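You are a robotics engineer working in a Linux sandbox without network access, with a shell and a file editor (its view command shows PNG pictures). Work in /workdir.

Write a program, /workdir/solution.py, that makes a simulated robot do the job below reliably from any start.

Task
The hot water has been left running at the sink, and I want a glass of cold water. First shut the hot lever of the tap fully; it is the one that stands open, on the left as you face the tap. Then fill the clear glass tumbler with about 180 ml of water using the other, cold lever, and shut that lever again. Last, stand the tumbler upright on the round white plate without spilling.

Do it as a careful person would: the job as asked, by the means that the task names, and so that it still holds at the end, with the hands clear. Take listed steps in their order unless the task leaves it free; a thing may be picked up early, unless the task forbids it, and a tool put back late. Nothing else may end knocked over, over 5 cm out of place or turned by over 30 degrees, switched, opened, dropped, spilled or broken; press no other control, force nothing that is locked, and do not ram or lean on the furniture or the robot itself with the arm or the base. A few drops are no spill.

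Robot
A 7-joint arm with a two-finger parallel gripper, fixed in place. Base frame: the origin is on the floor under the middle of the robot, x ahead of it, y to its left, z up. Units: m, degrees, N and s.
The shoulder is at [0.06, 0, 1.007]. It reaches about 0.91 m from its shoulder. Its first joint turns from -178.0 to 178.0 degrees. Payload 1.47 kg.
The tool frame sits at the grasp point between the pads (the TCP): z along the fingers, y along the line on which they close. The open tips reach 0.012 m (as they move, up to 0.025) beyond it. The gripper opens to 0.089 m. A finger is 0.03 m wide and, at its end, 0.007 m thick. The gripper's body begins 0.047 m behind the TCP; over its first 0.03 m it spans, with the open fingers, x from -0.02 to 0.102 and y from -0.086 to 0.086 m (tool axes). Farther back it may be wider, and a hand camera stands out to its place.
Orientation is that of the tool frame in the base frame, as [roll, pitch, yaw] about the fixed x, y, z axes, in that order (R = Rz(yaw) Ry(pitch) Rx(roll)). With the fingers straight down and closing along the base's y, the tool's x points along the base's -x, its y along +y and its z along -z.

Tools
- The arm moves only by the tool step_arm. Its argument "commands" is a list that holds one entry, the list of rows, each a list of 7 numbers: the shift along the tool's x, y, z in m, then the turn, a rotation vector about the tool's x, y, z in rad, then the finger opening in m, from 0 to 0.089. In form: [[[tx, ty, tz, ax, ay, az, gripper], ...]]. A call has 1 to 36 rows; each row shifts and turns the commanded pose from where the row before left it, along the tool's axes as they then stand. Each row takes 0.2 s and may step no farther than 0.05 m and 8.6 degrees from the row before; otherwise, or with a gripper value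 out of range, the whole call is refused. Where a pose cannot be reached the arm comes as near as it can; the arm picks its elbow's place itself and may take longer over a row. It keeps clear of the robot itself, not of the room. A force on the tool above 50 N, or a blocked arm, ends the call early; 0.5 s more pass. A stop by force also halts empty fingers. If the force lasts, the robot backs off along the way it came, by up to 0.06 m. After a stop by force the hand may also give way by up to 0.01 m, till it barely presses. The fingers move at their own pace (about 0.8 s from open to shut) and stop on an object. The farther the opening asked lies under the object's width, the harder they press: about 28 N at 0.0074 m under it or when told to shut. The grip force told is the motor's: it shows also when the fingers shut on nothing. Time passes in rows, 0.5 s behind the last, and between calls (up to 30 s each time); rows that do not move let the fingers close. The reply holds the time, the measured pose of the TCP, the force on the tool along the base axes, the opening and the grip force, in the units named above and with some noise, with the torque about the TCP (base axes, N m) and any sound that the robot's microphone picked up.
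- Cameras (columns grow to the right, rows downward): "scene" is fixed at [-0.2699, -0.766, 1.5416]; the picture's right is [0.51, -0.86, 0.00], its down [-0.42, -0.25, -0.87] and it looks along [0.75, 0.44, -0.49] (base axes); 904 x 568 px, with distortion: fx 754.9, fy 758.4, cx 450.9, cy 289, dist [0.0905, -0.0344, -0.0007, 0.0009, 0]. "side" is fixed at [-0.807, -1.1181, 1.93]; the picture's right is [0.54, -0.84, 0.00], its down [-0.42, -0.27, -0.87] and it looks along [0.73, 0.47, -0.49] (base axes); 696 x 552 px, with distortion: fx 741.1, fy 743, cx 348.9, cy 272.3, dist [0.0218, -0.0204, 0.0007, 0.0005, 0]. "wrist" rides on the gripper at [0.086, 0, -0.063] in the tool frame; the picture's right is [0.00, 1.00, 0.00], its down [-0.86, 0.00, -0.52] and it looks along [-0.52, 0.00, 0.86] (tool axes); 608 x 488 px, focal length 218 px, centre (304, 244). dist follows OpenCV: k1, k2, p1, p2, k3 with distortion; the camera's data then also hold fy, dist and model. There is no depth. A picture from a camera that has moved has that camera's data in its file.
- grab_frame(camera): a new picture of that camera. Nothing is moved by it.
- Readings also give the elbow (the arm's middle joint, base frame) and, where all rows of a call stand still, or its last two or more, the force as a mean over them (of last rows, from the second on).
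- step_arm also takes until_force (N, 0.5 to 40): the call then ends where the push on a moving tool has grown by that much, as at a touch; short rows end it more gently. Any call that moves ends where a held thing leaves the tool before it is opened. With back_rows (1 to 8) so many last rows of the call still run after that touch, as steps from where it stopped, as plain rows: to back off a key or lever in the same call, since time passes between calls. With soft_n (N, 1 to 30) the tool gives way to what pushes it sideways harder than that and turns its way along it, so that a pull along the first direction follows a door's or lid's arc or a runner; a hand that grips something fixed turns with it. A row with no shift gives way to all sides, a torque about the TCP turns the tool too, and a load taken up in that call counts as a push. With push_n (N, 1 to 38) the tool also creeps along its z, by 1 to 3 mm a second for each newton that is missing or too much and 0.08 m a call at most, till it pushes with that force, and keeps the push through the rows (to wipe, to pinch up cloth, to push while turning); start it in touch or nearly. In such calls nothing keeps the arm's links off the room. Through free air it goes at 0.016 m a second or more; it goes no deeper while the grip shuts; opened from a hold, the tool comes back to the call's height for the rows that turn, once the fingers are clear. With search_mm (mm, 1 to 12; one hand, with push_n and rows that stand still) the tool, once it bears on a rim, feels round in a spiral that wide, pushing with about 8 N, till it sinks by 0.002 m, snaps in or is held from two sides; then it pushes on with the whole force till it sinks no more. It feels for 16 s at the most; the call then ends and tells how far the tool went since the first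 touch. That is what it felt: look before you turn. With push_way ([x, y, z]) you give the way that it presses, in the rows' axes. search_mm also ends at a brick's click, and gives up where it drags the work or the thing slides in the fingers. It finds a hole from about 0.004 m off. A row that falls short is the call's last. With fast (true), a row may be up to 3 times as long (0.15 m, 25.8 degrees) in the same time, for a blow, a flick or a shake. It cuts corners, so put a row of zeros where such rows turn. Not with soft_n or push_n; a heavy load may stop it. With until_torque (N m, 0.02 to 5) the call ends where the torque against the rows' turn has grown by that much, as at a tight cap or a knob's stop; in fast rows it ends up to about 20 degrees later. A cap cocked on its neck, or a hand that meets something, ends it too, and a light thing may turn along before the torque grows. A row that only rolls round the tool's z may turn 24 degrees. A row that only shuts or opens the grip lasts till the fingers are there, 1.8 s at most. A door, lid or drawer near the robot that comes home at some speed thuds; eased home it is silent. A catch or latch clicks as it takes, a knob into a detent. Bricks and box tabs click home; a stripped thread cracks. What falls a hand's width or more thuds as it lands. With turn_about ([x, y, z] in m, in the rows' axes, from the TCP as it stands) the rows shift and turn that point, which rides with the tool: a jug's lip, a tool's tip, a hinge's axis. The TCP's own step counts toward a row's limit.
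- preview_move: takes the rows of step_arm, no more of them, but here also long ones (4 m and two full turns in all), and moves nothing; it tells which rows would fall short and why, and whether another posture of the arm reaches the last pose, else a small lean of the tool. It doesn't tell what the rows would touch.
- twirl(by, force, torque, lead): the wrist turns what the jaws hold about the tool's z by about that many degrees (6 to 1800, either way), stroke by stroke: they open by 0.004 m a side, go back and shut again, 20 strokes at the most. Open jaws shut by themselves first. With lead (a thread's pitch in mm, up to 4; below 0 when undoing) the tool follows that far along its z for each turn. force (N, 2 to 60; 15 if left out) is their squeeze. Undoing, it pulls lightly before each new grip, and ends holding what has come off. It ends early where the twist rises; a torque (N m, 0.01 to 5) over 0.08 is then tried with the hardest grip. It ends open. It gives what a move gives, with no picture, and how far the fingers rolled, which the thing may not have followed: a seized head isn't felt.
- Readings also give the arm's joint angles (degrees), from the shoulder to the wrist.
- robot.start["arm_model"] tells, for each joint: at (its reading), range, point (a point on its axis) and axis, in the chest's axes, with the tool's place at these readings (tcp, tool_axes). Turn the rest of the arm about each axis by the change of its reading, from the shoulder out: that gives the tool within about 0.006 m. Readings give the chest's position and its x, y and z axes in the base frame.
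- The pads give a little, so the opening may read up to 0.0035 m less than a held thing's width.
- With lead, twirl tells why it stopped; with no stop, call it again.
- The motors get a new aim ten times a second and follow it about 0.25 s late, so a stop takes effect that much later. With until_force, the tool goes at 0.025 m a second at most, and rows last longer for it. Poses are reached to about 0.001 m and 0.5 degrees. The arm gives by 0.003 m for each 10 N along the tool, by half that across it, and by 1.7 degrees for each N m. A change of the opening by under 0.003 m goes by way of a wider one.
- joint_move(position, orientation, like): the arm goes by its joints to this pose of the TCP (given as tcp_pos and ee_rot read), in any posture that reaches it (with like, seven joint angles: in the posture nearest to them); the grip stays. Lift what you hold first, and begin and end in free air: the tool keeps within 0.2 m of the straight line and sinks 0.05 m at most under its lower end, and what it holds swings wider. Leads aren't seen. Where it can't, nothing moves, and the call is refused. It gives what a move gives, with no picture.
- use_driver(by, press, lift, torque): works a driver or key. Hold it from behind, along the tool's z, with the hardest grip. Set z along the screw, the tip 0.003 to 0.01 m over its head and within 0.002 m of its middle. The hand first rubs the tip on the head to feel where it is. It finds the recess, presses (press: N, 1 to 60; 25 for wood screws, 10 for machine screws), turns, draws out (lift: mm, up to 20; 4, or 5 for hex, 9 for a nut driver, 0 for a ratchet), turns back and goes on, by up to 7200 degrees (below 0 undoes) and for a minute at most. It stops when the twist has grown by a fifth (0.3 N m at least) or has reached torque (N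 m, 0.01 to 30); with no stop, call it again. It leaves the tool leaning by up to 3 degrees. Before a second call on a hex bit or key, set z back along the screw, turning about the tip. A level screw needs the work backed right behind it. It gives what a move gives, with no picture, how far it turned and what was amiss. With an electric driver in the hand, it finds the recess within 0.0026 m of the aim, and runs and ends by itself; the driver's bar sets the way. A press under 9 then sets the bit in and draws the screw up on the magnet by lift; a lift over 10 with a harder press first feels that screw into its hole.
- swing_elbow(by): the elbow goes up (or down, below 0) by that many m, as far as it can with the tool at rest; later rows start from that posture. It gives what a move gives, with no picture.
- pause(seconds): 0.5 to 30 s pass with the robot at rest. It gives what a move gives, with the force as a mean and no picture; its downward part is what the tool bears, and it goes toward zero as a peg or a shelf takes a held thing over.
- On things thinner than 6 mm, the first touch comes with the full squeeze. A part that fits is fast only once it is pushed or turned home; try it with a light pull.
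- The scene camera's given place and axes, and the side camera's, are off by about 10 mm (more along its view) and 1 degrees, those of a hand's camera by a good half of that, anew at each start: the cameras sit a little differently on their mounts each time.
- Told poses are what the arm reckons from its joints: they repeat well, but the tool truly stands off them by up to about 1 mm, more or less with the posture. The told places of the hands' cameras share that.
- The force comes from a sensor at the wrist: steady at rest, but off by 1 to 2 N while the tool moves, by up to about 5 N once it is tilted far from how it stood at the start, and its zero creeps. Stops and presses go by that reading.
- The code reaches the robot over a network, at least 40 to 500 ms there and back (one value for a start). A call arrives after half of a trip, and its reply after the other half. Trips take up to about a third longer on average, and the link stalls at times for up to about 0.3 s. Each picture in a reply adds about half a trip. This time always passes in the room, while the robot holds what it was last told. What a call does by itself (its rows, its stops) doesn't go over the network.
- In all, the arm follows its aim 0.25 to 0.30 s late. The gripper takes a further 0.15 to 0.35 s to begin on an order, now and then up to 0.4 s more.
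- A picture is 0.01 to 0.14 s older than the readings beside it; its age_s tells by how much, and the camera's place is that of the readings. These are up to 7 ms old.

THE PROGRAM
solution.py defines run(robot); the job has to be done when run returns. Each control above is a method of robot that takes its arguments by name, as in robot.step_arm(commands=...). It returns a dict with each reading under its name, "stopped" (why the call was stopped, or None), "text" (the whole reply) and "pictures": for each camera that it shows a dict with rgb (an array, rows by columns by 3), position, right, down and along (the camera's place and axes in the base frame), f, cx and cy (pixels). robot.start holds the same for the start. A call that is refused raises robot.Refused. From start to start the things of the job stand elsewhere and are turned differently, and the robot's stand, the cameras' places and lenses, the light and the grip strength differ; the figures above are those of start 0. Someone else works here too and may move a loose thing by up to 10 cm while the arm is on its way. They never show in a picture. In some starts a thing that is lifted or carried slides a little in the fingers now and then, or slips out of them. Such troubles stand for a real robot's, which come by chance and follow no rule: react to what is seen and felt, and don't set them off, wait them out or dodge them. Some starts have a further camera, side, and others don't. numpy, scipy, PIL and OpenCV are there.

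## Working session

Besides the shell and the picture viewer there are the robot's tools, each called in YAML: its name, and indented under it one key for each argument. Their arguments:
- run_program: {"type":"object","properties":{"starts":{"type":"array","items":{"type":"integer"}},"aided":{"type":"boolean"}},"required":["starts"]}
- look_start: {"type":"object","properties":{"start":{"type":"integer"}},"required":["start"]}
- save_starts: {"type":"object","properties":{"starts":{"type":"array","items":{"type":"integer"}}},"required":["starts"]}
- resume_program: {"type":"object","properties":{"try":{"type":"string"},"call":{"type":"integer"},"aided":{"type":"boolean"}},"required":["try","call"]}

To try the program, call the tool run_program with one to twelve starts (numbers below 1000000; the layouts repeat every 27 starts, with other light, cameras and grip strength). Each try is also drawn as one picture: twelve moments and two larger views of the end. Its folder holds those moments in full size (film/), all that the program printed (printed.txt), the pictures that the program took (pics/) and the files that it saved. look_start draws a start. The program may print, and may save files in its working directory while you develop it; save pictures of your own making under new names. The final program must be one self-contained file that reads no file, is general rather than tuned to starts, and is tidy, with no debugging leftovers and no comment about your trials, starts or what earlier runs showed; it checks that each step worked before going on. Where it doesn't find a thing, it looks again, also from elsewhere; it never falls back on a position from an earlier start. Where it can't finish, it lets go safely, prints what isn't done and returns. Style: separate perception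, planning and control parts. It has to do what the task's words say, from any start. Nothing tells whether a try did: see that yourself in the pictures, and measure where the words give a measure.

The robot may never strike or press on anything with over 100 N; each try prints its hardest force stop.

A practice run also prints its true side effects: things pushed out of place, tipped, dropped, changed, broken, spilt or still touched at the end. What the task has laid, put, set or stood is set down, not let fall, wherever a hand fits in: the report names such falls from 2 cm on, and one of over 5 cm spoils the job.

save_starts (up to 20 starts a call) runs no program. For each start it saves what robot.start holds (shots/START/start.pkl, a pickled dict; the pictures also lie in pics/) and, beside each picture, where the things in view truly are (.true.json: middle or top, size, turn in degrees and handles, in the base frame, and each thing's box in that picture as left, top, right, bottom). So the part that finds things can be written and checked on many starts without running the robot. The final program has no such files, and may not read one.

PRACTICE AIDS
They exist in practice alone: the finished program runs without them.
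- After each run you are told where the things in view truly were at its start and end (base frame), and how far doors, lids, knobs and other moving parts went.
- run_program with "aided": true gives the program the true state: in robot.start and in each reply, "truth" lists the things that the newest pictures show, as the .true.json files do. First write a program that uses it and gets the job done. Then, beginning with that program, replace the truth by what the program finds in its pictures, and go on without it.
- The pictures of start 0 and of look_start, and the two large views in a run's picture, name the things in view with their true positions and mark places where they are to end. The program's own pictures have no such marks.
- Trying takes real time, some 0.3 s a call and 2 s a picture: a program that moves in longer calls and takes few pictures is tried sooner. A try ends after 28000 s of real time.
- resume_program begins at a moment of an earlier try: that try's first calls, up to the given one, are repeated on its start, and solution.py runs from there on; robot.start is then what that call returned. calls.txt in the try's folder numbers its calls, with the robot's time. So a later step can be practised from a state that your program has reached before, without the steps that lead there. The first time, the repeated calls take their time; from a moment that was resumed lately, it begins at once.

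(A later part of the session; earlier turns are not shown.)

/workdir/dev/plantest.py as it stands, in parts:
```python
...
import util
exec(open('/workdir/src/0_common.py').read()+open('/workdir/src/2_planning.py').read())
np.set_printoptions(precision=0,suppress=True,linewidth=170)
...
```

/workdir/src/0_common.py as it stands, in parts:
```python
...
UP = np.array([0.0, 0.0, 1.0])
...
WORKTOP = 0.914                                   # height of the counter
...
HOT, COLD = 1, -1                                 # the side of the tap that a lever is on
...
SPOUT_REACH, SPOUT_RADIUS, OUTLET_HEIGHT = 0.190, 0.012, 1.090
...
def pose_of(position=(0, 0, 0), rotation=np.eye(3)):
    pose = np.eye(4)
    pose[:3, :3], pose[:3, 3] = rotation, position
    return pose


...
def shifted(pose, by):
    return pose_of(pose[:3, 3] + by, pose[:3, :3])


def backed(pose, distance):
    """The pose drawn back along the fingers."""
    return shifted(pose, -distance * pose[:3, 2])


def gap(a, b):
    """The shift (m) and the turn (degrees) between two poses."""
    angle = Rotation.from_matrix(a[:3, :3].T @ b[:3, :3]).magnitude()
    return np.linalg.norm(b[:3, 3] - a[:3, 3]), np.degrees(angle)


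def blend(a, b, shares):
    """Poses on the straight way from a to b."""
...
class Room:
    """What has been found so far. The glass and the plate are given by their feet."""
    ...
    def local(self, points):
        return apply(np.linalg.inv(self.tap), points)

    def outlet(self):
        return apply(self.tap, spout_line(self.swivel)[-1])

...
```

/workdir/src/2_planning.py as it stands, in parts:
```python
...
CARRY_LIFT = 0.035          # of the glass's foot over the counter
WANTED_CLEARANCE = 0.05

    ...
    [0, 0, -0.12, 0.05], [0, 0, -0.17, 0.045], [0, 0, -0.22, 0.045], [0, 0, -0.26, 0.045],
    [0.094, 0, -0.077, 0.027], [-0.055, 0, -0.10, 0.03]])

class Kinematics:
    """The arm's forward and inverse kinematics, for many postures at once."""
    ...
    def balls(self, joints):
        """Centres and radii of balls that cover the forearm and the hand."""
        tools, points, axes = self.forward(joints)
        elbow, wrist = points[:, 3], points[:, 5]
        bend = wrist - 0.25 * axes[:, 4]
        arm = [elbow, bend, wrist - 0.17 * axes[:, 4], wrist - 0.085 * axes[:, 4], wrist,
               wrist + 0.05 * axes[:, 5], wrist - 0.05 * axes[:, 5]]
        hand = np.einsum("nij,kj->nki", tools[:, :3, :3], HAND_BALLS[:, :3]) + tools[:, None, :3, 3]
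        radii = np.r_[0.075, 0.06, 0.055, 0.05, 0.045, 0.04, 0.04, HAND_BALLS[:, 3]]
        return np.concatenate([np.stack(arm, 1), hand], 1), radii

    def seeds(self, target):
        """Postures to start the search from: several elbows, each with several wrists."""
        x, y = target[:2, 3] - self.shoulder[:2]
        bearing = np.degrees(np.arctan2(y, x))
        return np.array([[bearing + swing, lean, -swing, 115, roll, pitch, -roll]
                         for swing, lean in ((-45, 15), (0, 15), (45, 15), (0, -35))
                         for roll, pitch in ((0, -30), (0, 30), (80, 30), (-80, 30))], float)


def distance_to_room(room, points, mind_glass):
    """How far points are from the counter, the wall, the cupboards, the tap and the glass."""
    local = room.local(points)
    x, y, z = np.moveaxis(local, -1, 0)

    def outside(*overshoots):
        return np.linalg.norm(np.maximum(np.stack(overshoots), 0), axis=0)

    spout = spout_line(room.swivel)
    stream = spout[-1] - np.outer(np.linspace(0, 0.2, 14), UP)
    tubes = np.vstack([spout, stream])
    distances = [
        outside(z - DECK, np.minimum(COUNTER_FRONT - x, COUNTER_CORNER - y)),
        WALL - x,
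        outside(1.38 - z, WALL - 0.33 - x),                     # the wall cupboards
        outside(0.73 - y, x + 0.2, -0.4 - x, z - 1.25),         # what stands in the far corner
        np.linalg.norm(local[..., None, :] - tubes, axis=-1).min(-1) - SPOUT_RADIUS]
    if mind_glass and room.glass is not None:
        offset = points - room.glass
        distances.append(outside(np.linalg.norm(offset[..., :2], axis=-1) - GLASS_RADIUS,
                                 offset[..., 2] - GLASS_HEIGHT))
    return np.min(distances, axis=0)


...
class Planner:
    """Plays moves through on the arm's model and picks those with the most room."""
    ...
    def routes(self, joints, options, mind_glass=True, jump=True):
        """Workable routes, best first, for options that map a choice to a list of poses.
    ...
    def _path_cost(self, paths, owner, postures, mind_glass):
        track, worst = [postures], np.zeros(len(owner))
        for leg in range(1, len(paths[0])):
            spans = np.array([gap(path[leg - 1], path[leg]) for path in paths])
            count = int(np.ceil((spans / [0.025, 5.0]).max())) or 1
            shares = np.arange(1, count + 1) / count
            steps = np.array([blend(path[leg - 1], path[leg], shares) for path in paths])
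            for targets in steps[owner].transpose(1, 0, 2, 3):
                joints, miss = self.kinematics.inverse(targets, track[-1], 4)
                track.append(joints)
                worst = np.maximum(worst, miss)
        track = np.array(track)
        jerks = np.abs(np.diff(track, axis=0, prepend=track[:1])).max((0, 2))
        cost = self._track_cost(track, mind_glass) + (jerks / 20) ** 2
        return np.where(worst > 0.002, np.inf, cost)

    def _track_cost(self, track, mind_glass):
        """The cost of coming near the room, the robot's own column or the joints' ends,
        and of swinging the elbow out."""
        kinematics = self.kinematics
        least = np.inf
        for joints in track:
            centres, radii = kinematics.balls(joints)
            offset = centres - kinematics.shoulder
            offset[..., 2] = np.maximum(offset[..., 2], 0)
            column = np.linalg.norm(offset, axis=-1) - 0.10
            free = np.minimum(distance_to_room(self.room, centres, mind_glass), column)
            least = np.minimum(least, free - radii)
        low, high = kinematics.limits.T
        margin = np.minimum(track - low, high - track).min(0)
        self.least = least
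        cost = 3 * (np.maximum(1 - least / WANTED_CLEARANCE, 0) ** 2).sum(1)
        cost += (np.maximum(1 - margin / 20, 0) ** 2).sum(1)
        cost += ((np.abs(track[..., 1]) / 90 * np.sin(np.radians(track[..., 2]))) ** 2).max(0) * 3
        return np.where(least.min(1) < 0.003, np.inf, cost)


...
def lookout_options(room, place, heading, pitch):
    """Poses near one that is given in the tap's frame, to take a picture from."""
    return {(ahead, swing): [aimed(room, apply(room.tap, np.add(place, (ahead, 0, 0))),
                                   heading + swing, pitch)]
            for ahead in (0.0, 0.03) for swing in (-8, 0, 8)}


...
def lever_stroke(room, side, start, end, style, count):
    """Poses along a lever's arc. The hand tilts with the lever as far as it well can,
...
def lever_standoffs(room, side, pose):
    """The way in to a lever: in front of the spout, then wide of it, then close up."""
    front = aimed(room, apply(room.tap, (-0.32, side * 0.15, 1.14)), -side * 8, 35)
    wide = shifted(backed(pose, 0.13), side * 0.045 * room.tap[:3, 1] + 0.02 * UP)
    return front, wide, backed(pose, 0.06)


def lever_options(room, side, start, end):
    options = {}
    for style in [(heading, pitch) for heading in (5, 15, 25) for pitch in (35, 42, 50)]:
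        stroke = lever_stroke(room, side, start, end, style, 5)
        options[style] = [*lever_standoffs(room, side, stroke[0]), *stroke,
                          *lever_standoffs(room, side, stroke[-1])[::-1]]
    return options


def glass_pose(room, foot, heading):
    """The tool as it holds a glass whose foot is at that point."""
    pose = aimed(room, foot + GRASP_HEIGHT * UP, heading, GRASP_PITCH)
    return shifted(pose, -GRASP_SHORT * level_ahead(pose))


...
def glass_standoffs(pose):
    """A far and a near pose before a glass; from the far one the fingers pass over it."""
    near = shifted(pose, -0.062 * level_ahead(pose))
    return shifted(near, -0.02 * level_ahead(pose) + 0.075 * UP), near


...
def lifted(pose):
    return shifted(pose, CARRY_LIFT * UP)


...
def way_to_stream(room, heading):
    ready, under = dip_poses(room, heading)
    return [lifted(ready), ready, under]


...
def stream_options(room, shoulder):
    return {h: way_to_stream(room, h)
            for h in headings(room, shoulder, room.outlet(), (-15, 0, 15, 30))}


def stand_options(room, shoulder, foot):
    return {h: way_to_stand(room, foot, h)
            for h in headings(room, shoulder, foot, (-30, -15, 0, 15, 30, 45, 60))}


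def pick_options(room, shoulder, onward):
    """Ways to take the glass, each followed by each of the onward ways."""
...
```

View /workdir/v/p.png

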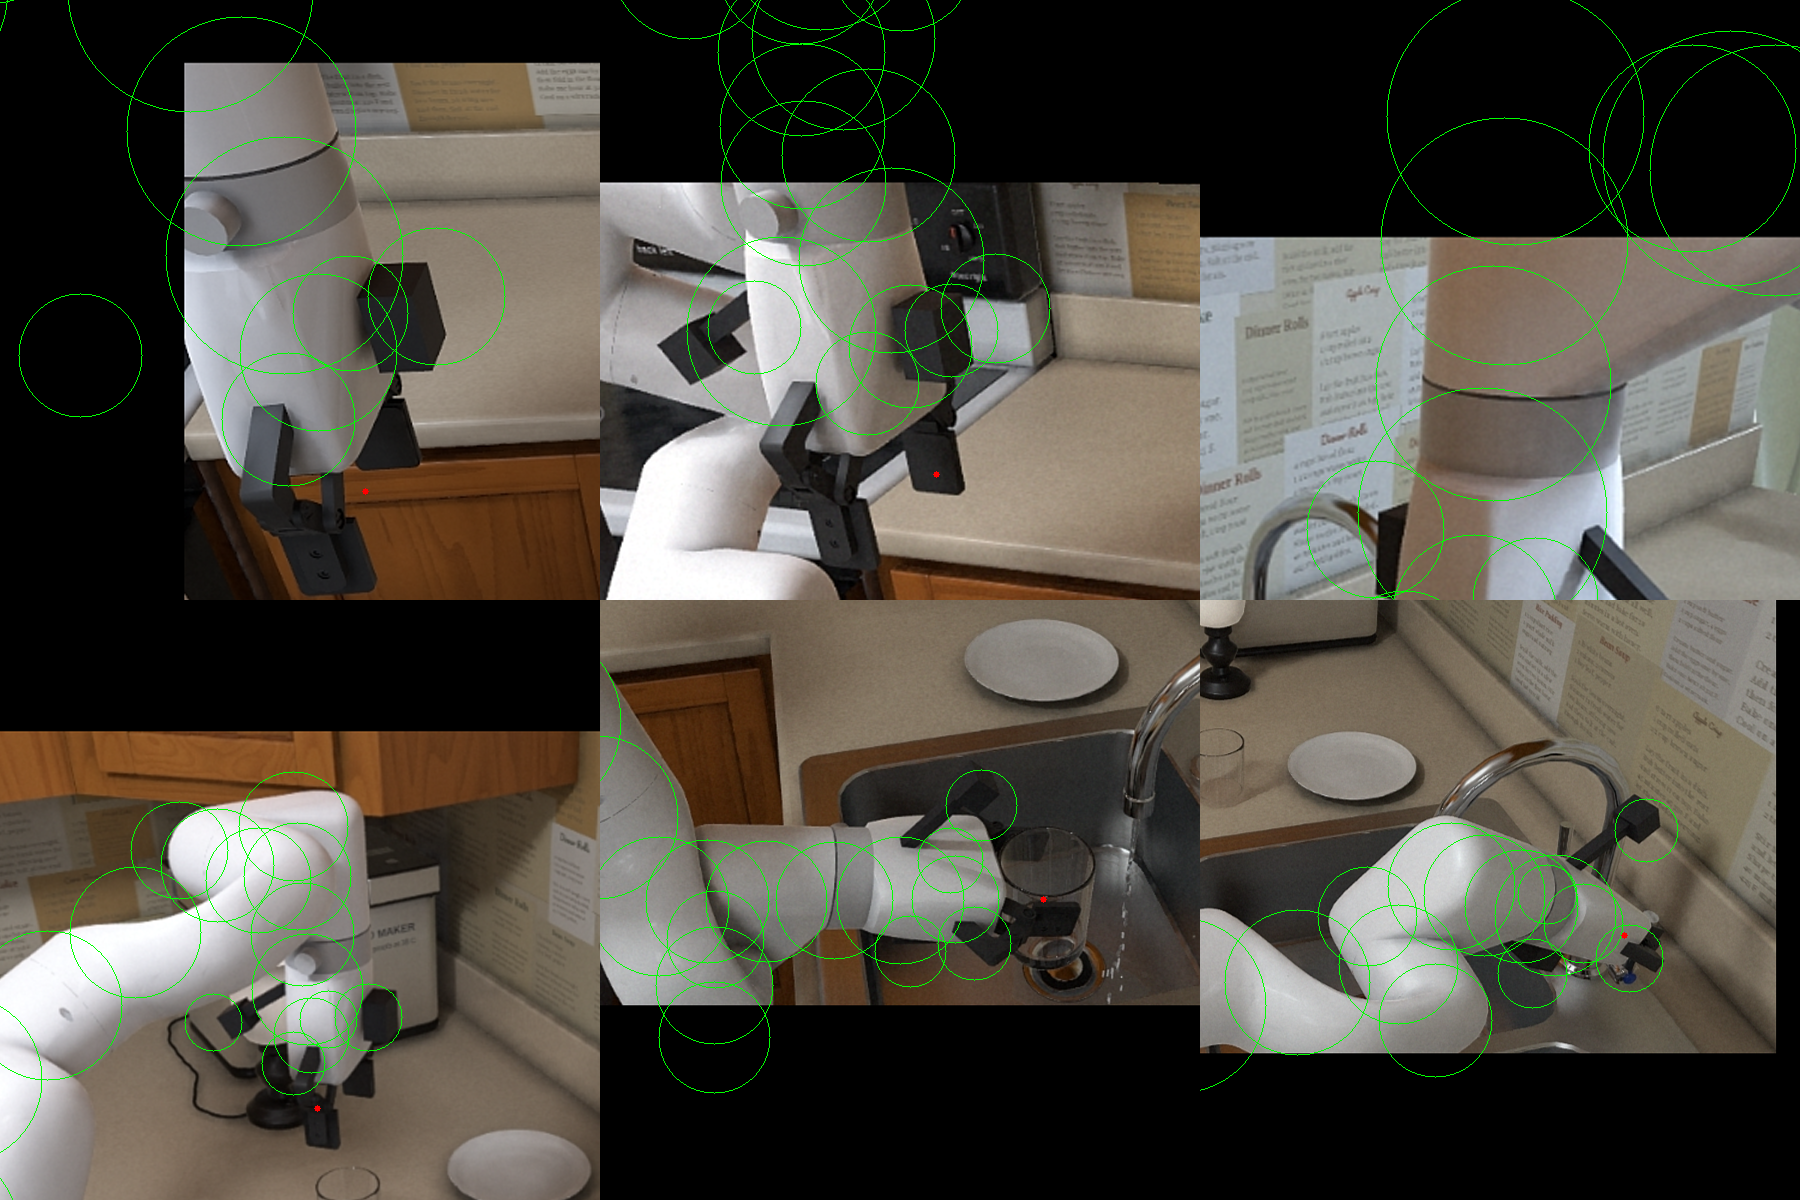

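```bash
cd /workdir; python3 - <<'E'
s=open('src/2_planning.py').read()
s=s.replace("[-0.055, 0, -0.10, 0.03]","[-0.04, 0, -0.097, 0.028]")
s=s.replace("0.045, 0.04, 0.04, HAND","0.045, 0.042, 0.042, HAND")
s=s.replace('''    stream = spout[-1] - np.outer(np.linspace(0, 0.2, 14), UP)
    tubes = np.vstack([spout, stream])
''','''    outlet = spout[-1]
''')
s=s.replace("np.linalg.norm(local[..., None, :] - tubes, axis=-1).min(-1) - SPOUT_RADIUS]","np.linalg.norm(local[..., None, :] - spout, axis=-1).min(-1) - SPOUT_RADIUS,\n        outside(np.hypot(x - outlet[0], y - outlet[1]), z - outlet[2])]      # the stream")
s=s.replace("return front, wide, backed(pose, 0.06)","return front, wide, backed(pose, 0.052)")
s=s.replace("((np.abs(track[..., 1]) / 90 * np.sin(np.radians(track[..., 2]))) ** 2).max(0) * 3","0.5 * (np.abs(track[..., 2]).max(0) / 90) ** 4")
s=s.replace("for swing, lean in ((-45, 15), (0, 15), (45, 15), (0, -35))","for swing, lean in ((-70, 25), (-35, 15), (0, 15), (35, 15), (70, 25),\n                                             (0, -35))")
s=s.replace("for heading in (5, 15, 25) for pitch in (35, 42, 50)","for heading in (10, 20, 30) for pitch in (34, 42, 50)")
s=s.replace("WANTED_CLEARANCE = 0.05","WANTED_CLEARANCE = 0.04")
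s=s.replace("""        cost = self._track_cost(track, mind_glass) + (jerks / 20) ** 2
""","""        travel = np.abs(np.diff(track, axis=0)).max(2).sum(0)
        cost = self._track_cost(track, mind_glass) + (jerks / 20) ** 2 + travel / 400
""")
open('src/2_planning.py','w').write(s)
E
cat > src/3_arm.py <<'E'
# ======================================================================================
# Control: the arm
# ======================================================================================

ROW_TIME, MOST_ROWS = 0.2, 36
OPEN, LEVER_OPENING = 0.089, 0.04


class Arm:
    """Moves the tool, keeping track of the commanded pose that each row builds on."""

    def __init__(self, robot):
        self.robot, self.reading = robot, robot.start
        self.command = self.measured()
        self.opening = OPEN

    def measured(self):
        rotation = Rotation.from_euler("xyz", self.reading["ee_rot"], degrees=True)
        return pose_of(self.reading["tcp_pos"], rotation.as_matrix())

    def joints(self):
        return self.reading["joint angles"]

    def width(self):
        return self.reading["gripper_width"]

    def follow(self, poses, **guards):
        """One row for each pose. Tells whether the arm went through without a stop."""
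        for first in range(0, len(poses), MOST_ROWS):
            rows = []
            for pose in poses[first:first + MOST_ROWS]:
                step = np.linalg.inv(self.command) @ pose
                twist = Rotation.from_matrix(step[:3, :3]).as_rotvec()
                rows.append([*step[:3, 3].tolist(), *twist.tolist(), self.opening])
                self.command = pose
            self.reading = self.robot.step_arm(commands=[rows], **guards)
            if self.reading["stopped"]:
                self.command = self.measured()
                return False
        return True

    def glide(self, start, targets, speed):
        """Poses, one for each row, that ease from each target to the next."""
        poses = []
        for target in targets:
            shift, angle = gap(start, target)
            count = int(np.ceil(1.5 * max(shift / speed, angle / (200 * speed)) / ROW_TIME)) or 1
            shares = np.arange(1, count + 1) / count
            poses.extend(blend(start, target, shares ** 2 * (3 - 2 * shares)))
            start = target
        return poses

    def move(self, *targets, speed=0.18, **guards):
        return self.follow(self.glide(self.command, targets, speed), **guards)

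    def jump(self, pose, posture):
        orientation = Rotation.from_matrix(pose[:3, :3]).as_euler("xyz", degrees=True)
        self.reading = self.robot.joint_move(position=pose[:3, 3].tolist(),
                                             orientation=orientation.tolist(),
                                             like=posture.tolist())
        self.command = self.measured() if self.reading["stopped"] else pose
        return not self.reading["stopped"]

    def grip(self, opening):
        self.opening = opening
        self.follow([self.command] * 2)

    def load(self, seconds):
        """The mean downward force on the tool while it rests."""
        self.reading = self.robot.pause(seconds=seconds)
        return -self.reading["mean force"][2]


E
cat > dev/collect.py <<'E'
import pickle
def frame_from(things):
    h=[t for t in things if t['name']=='hot tap'][0]; Y=-np.array(h['axis']); Y/=np.linalg.norm(Y); X=np.cross(Y,[0,0,1]); o=np.array(h['pivot'])-0.041*Y; o[2]=0
    return pose_of(o,np.stack([X,Y,UP],1))
def run(robot):
    a=Arm(robot); k=Kinematics(robot.start); sh=k.shoulder; log=[('start',robot.start['pictures'],robot.start['truth'],robot.start)]; T={}
    def upd(tr):
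        for t in tr: T[t['name']]=t
        room.glass=np.r_[T['tumbler']['centre'][:2],WORKTOP]; room.plate=np.array(T['plate']['top'])
    room=Room(frame_from(robot.start['truth'])); P=Planner(k,room); upd(robot.start['truth'])
    def say(tag,*x):
        r=a.reading; print(tag,r['time_s'],'err',np.round(gap(a.command,a.measured()),4),'F',r.get('mean force',r['ft_force']),'T',r['ft_torque'],'w',r['gripper_width'],r['grip_force'],'q',np.round(r['joint angles']).astype(int),r['stopped'],*x)
    def look(tag,cam='wrist',rest=True):
        if rest: a.load(0.5)
        r=robot.grab_frame(camera=cam); log.append((tag,r['pictures'],r['truth'],{x:y for x,y in a.reading.items() if x!='pictures'})); upd(r['truth'])
        say(tag,[(t['name'][:4],t.get('now',t.get('centre'))) for t in r['truth'] if t['name'] in('hot tap','cold tap','tumbler')])
    def begin(opts,**kw):
        for r in P.routes(a.joints(),opts,**kw)[:5]:
            try: a.jump(r.poses[0],r.posture); say('jump',np.round(r.choice),r.posture.round(),round(r.cost,2)); return r
            except robot.Refused as e: print('refused',e)
    def lever(side,s,e,tag,force):
        r=begin(lever_options(room,side,s,e)); look(tag+'_front'); a.opening=LEVER_OPENING
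        a.move(r.poses[1]); look(tag+'_wide'); a.move(r.poses[2]); look(tag+'_near')
        st=lever_stroke(room,side,s,e,r.choice,int(abs(e-s)/4)+2)
        a.move(st[0],until_force=8); a.grip(0.0); say('gripped')
        a.follow(st[1:],until_force=force); say('stroke',room.local(a.measured()[:3,3]).round(4)); a.grip(LEVER_OPENING)
        f,w,n=lever_standoffs(room,side,a.command); a.move(n); look(tag+'_done'); a.move(w); look(tag+'_donewide');a.move(f); say('out')
    def pick(onward,tag):
        r=begin(pick_options(room,sh,onward),mind_glass=False); a.opening=OPEN; h=r.choice[0]
        for i in (0,1):
            for n in range(3):
                g=room.glass.copy(); a.move(glass_standoffs(glass_pose(room,g,h))[i]); look(tag+('_far','_near')[i])
                if np.linalg.norm(g-room.glass)<0.005: break
                print('MOVED'); a.move(glass_standoffs(glass_pose(room,g,h))[0]); a.move(glass_standoffs(glass_pose(room,room.glass,h))[0])
        p=glass_pose(room,room.glass,h); a.move(p,until_force=4); look(tag+'_in'); a.load(2); say('tare'); a.grip(0.06); a.move(lifted(p),speed=0.08); look(tag+'_up'); a.load(2); say('weigh')
        return r.choice[1]
    def stand(foot,tag):
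        r=P.routes(a.joints(),stand_options(room,sh,foot),mind_glass=False,jump=False)[0]
        a.move(r.poses[0],speed=0.1); look(tag+'_over'); a.move(shifted(r.poses[1],0.012*UP),speed=0.06); a.load(0.5)
        a.move(shifted(r.poses[1],-0.015*UP),speed=0.012,until_force=3); say('down',(a.measured()-r.poses[1])[:3,3].round(4)); a.grip(OPEN); look(tag+'_open')
        f,n=glass_standoffs(a.command); a.move(n,speed=0.06); look(tag+'_near'); a.move(f); look(tag+'_far')
    try:
        begin(lookout_options(room,(-.42,.2,1.24),5,50)); look('A')
        begin(lookout_options(room,(-.27,.26,1.14),-25,28)); look('B')
        lever(HOT,60,-12,'hot',20)
        ang=[22,25,19,28][int(abs(robot.start['tcp_pos'][0])*1e4)%4]
        lever(COLD,0,ang,'cold',30); ang=T['cold tap']['now']
        h=pick(stream_options(room,sh),'pick'); home=room.glass.copy(); home=log[-3][2]; home=np.r_[[t for t in home if t['name']=='tumbler'][0]['centre'][:2],WORKTOP]
        up,ready,under=way_to_stream(room,h); a.move(up,ready,speed=0.12); look('fill0'); w0=a.load(4); say('w0')
        for n in range(6):
            a.follow(a.glide(ready,[under],0.1)+[under]*(10 if n else 12)+a.glide(under,[ready],0.1)); w=a.load(3); look(f'fill{n+1}',rest=False); print('ML',(w-w0)*102)
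            if w-w0>1.65: break
        a.move(up,speed=0.1); stand(home,'park'); room.glass=home
        lever(COLD,ang,-12,'shut',20); room.glass=home
        pick(stand_options(room,sh,room.plate),'pick2'); stand(room.plate,'plate')
        look('end','scene')
    finally:
        pickle.dump(log,open('log.pkl','wb'))
E
cat src/0_common.py src/2_planning.py src/3_arm.py dev/collect.py > solution.py; python3 dev/plantest.py 16 18 6 | cut -c1-130
```

```text
16 [-69.  28.]
    A 109 cost 0.37 [ 0. -8.] [  2. -69. -22. 127. -42.  83.  26.] 0.1s 
    B 81 cost 0.16 [0. 8.] [-10. -51. -26. 150. -79.  41.  73.] 0.1s 
    hot 35 cost 2.06 [20 42] [-34. -59. -30. 154. -35.  28.  12.] 0.8s {8: 19}
    cold 18 cost 1.36 [20 34] [-91.   3. -21. 101.  59.  70. -94.] 0.7s {5: 29}
    pick 80 cost 1.32 [83.  1.] [ -79.  -18.    3.  140.   61.   98. -128.] 1.4s {14: 18}
    park 2 cost 1.16 68.0 [ -88.    1.    3.  133.  111.   41. -134.] 0.1s {14: 18}
    shut 18 cost 2.39 [20 34] [-140.    4.   29.  102.   56.   68.  -93.] 0.6s {5: 26}
    plate 116 cost 0.48 [83. 73.] [ -90.  -19.   14.  140.   63.  101. -130.] 2.2s {}
18 [-74.  13.]
    A 114 cost 0.23 [ 0. -8.] [ -8. -52.  -7. 127. -28.  71.  35.] 0.1s 
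    B 92 cost 0.16 [0. 8.] [-37. -27.  14. 136. -62.  33.  83.] 0.1s 
    hot 26 cost 2.98 [30 34] [ 18. -61. -36. 145. -79.  60.  65.] 0.6s {8: 26}
    cold 57 cost 1.29 [20 34] [-82. -17. -10. 124.  55.  50. -84.] 0.6s {5: 28}
    pick 263 cost 1.28 [82. 16.] [ -66.  -19.   20.  141.   81.   78. -121.] 1.8s {14: 18}
    park 5 cost 1.11 82.0 [ -81.   -1.   11.  134.  111.   42. -134.] 0.1s {14: 18}
    shut 67 cost 1.02 [20 34] [-82. -17. -10. 124.  55.  50. -84.] 0.6s {5: 28}
    plate 201 cost 0.95 [82. 46.] [ -28.  -18.  -14.  141.   75.   67. -119.] 2.8s {}
6 [-70.  18.]
    A 114 cost 0.34 [ 0. -8.] [-20. -58.  -6. 130. -21.  70.  23.] 0.1s 
    B 95 cost 0.15 [0. 8.] [-46. -43.  16. 149. -48.  25.  68.] 0.1s 
    hot 46 cost 2.14 [10 42] [-60. -59.  11. 158.  16.  25.  -8.] 0.6s {8: 17}
    cold 78 cost 1.07 [20 34] [-87. -15. -16. 121.  55.  59. -89.] 0.6s {}
    pick 118 cost 1.28 [80. 10.] [ -67.  -30.   10.  150.   75.   86. -121.] 1.6s {14: 18}
    park 4 cost 1.14 80.0 [ -82.   -7.    5.  141.  111.   43. -134.] 0.1s {14: 18}
    shut 65 cost 0.85 [20 34] [-87. -15. -16. 121.  55.  59. -89.] 0.6s {}
    plate 213 cost 0.54 [80. 68.] [ -47.  -30.   -6.  151.   71.   77. -119.] 2.7s {}
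```

run_program:
  starts: [16,3]
  aided: true

```text
start 16: the program ran to its end; ended at 234 s after 146 calls; force stops 0; side effects: none; picture: runs/006_start16/film.png
truly, at the start (base frame, m): hot tap middle [0.383, -0.634, 0.977], turned to 60.0 degrees (shut 0.0, open 85.0); tumbler middle [0.41, -0.141, 0.96], turned -45.0 degrees; plate top [0.723, -0.203, 0.92], turned -127.0 degrees; twin lever tap spout middle [0.291, -0.631, 1.141], turned to 0.0 degrees (shut 0.0, open 60.0); left sink stopper middle [0.552, -0.482, 0.93], turned -135.0 degrees
truly, at the end (base frame, m): hot tap middle [0.396, -0.646, 0.987], turned to -0.0 degrees (shut 0.0, open 85.0); tumbler middle [0.723, -0.202, 0.966], turned -54.0 degrees; plate top [0.723, -0.203, 0.92], turned -127.0 degrees; side plate middle [0.723, -0.203, 0.924], turned -127.0 degrees; left sink stopper middle [0.552, -0.482, 0.93], turned -135.0 degrees; lamp switch middle [0.684, 0.055, 0.945], slid to -0.0 (shut 0.0, open 0.003); table lamp middle [0.707, 0.078, 1.049], turned -45.0 degrees
truly, parts that move: hot tap turns from 0 (shut) to 85 (open) degrees: 60 at the start, -0 to 60 on the way, -0 at the end; twin lever tap spout turns from 0 (shut) to 60 (open) degrees: 0 at the start, 0 to 0 on the way, -0 at the end; cold tap turns from 0 (shut) to 85 (open) degrees: 0 at the start, 0 to 25.6 on the way, -0 at the end; lamp switch slides from 0 (shut) to 3 (open) mm: -0 at the start, -0 to -0 on the way, -0 at the end; bread maker warm key slides from 0 (shut) to 2 (open) mm: -0 at the start, -0 to -0 on the way, -0 at the end; bread maker lid turns from 0 (shut) to 90 (open) degrees: -0 at the start, -0 to -0 on the way, -0 at the end
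[-0.06, -0.01, -0.03] w 0.04 0.0 q [-113    4    1  100   57   70  -93] None
jump 190.6 err [0.0013 0.4048] F [0.5, -0.5, 0.1] T [0.0, 0.03, 0.11] w 0.04 0.0 q [ -88  -19   12  140   63  101 -129] None [83. 73.] [ -90.  -19.   14.  140.   63.  101. -130.] 0.49
pick2_far 194.3 err [2.000e-04 2.057e-01] F [0.26, -0.08, -0.13] T [0.01, -0.03, 0.03] w 0.089 0.0 q [ -88  -19   12  140   63  101 -129] None [('hot ', -0.0), ('tumb', [0.41, -0.14, 0.96])]
pick2_near 197.1 err [0.0005 0.3038] F [0.31, -0.3, 0.16] T [-0.02, 0.04, 0.07] w 0.089 0.0 q [ -85  -13   14  146   65   91 -138] None [('hot ', -0.0), ('tumb', [0.41, -0.14, 0.96])]
pick2_in 201.6 err [0.0006 0.3045] F [0.24, -0.25, 0.02] T [0.01, 0.0, 0.05] w 0.089 0.0 q [ -78  -16   19  150   74   85 -135] None [('hot ', -0.0), ('tumb', [0.41, -0.14, 0.96])]
tare 204.4 err [0.0006 0.3045] F [0.27, -0.22, 0.01] T [-0.01, 0.01, 0.04] w 0.089 0.0 q [ -78  -16   19  150   74   85 -135] None
pick2_up 208.5 err [0.0005 0.1205] F [0.62, -0.15, -4.52] T [0.02, -0.01, 0.06] w 0.0781 28.0 q [ -80  -20   20  148   74   89 -130] None [('hot ', -0.0), ('tumb', [0.41, -0.139, 0.994])]
weigh 211.3 err [0.0004 0.1205] F [0.63, -0.17, -4.48] T [0.01, 0.02, 0.11] w 0.0781 27.5 q [ -80  -20   20  148   74   89 -130] None
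plate_over 218.0 err [2.000e-04 2.785e-01] F [0.37, -0.22, -4.5] T [0.01, -0.01, 0.05] w 0.0781 27.6 q [ -58   28   36   98   76   41 -113] None [('hot ', -0.0), ('tumb', [0.723, -0.202, 1.001])]
down 223.3 err [0. 0.] F [0.8, 0.2, -2.5] T [-0.07, 0.05, 0.04] w 0.0781 27.9 q [ -58   31   36   99   78   40 -118] stopped in row 10: the force on the tool changed by as much as was asked; the commanded pose now lies on the row's line, as far along as the tool got [ 0.0001 -0.0001  0.0003]
plate_open 225.9 err [0.     0.0346] F [0.35, -0.1, -0.01] T [0.01, 0.0, 0.05] w 0.089 0.0 q [ -58   31   36   99   78   40 -118] None [('hot ', -0.0), ('tumb', [0.723, -0.202, 0.966])]
plate_near 229.5 err [0.0008 0.2   ] F [0.74, -0.25, -0.11] T [0.02, 0.0, 0.09] w 0.089 0.0 q [ -65   25   34  107   79   47 -122] None [('hot ', -0.0), ('tumb', [0.723, -0.202, 0.966])]
plate_far 232.3 err [0.0011 0.1113] F [0.55, -0.22, -0.31] T [0.03, -0.04, 0.06] w 0.089 0.1 q [ -67   16   33  106   76   53 -112] None [('hot ', -0.0), ('tumb', [0.723, -0.202, 0.966])]
end 233.6 err [0.001  0.2088] F [0.49, -0.25, -0.28] T [0.02, 0.0, 0.09] w 0.089 0.0 q [ -67   16   33  106   76   53 -112] None [('hot ', -0.0), ('tumb', [0.723, -0.202, 0.966])]

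start 3: the program ran to its end; ended at 245 s after 147 calls; force stops 0; side effects: none; picture: runs/006_start3/film.png
truly, at the start (base frame, m): hot tap middle [0.634, 0.525, 0.977], turned to 60.0 degrees (shut 0.0, open 85.0); tumbler middle [0.142, 0.552, 0.96], turned 45.0 degrees; plate top [0.304, 0.777, 0.92], turned 166.0 degrees
truly, at the end (base frame, m): hot tap middle [0.647, 0.537, 0.987], turned to 0.1 degrees (shut 0.0, open 85.0); tumbler middle [0.303, 0.778, 0.966], turned 20.0 degrees; plate top [0.304, 0.777, 0.92], turned 166.0 degrees; side plate middle [0.304, 0.777, 0.924], turned 166.0 degrees; left sink stopper middle [0.585, 0.59, 0.93], turned -45.0 degrees; twin lever tap spout middle [0.632, 0.432, 1.141], turned to 0.0 degrees (shut 0.0, open 60.0); lamp switch middle [-0.054, 0.825, 0.945], slid to -0.0 (shut 0.0, open 0.003); table lamp middle [-0.078, 0.849, 1.049], turned 45.0 degrees
truly, parts that move: hot tap turns from 0 (shut) to 85 (open) degrees: 60 at the start, 0.1 to 60 on the way, 0.1 at the end; twin lever tap spout turns from 0 (shut) to 60 (open) degrees: 0 at the start, 0 to 0 on the way, 0 at the end; cold tap turns from 0 (shut) to 85 (open) degrees: 0 at the start, 0 to 22.4 on the way, 0.1 at the end; lamp switch slides from 0 (shut) to 3 (open) mm: -0 at the start, -0 to -0 on the way, -0 at the end
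3, 0.5] T [-0.06, -0.04, -0.05] w 0.0404 0.0 q [ 28 -15 -19 123  52  41 -76] None
jump 200.5 err [0.001  0.2964] F [0.3, 0.2, 0.2] T [-0.02, -0.04, 0.07] w 0.0404 0.0 q [  60    6  -12  115   72   83 -121] None [97. 73.] [  62.    7.  -14.  115.   72.   84. -121.] 0.54
pick2_far 203.2 err [2.00e-04 2.32e-01] F [-0.11, 0.21, 0.02] T [0.01, -0.03, 0.04] w 0.0888 0.0 q [  60    7  -12  115   72   83 -121] None [('hot ', 0.1), ('tumb', [0.143, 0.553, 0.96])]
pick2_near 206.3 err [0.0002 0.1194] F [-0.05, 0.17, 0.17] T [0.0, -0.03, 0.04] w 0.0888 0.1 q [  60   13  -10  118   76   79 -130] None [('hot ', 0.1), ('tumb', [0.143, 0.553, 0.96])]
pick2_in 211.0 err [0.0004 0.1147] F [-0.05, 0.16, -0.06] T [0.0, -0.06, 0.0] w 0.0888 0.1 q [  64   14   -5  118   80   72 -128] None [('hot ', 0.1), ('tumb', [0.143, 0.553, 0.96])]
tare 213.9 err [0.0003 0.1147] F [-0.03, 0.2, -0.07] T [-0.01, -0.05, 0.04] w 0.0888 0.1 q [  64   14   -5  118   80   72 -128] None
pick2_up 218.4 err [0.0005 0.1116] F [-0.03, 0.13, -4.41] T [-0.01, -0.06, 0.03] w 0.078 27.9 q [  64   10   -5  116   79   73 -124] None [('hot ', 0.1), ('tumb', [0.143, 0.554, 0.994])]
weigh 221.4 err [0.0003 0.1116] F [-0.06, 0.15, -4.44] T [-0.02, -0.05, 0.07] w 0.078 28.2 q [  64   10   -5  116   79   73 -124] None
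plate_over 227.7 err [0.0004 0.2405] F [-0.18, 0.16, -4.46] T [-0.07, -0.08, 0.02] w 0.078 27.5 q [ 66  50  -8  59  84  55 -99] None [('hot ', 0.1), ('tumb', [0.304, 0.778, 1.0])]
down 233.3 err [0. 0.] F [-0.2, 0.1, -2.3] T [-0.04, -0.03, 0.01] w 0.078 27.7 q [  67   52   -9   60   88   55 -103] stopped in row 10: the force on the tool changed by as much as was asked; the commanded pose now lies on the row's line, as far along as the tool got [-0.0005  0.0003  0.0007]
plate_open 236.0 err [0.0009 0.1   ] F [-0.31, 0.11, 0.17] T [0.01, -0.06, -0.02] w 0.0888 0.2 q [  67   52   -9   60   88   55 -103] None [('hot ', 0.1), ('tumb', [0.303, 0.778, 0.966])]
plate_near 239.8 err [0.001  0.0347] F [-0.29, 0.25, 0.15] T [-0.01, -0.07, -0.02] w 0.0888 0.1 q [  62   44   -8   73   88   59 -110] None [('hot ', 0.1), ('tumb', [0.303, 0.778, 0.966])]
plate_far 242.8 err [0.0005 0.1   ] F [-0.28, 0.07, 0.08] T [0.01, -0.06, -0.02] w 0.0888 0.2 q [  61   37   -9   73   83   61 -102] None [('hot ', 0.1), ('tumb', [0.303, 0.778, 0.966])]
end 244.3 err [0.0005 0.0347] F [-0.23, 0.06, 0.06] T [0.01, -0.04, 0.02] w 0.0888 0.1 q [  61   37   -9   73   83   61 -102] None [('hot ', 0.1), ('tumb', [0.303, 0.778, 0.966])]
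```

```bash
cd /workdir; ls; ls src dev runs; wc -l src/* dev/*
```

```text
dev
pics
runs
shots
solution.py
src
start0
v
dev:
ba.py
base.py
collect.py
e1.py
e2.py
e3.py
kin.py
plantest.py
pm.py
util.py

runs:
003_start1
004_start1
005_start1
006_start16
006_start3

src:
0_common.py
2_planning.py
3_arm.py
  126 src/0_common.py
  315 src/2_planning.py
   73 src/3_arm.py
   43 dev/ba.py
   41 dev/base.py
   58 dev/collect.py
   13 dev/e1.py
   36 dev/e2.py
   12 dev/e3.py
   31 dev/kin.py
   26 dev/plantest.py
    8 dev/pm.py
   25 dev/util.py
  807 total
```

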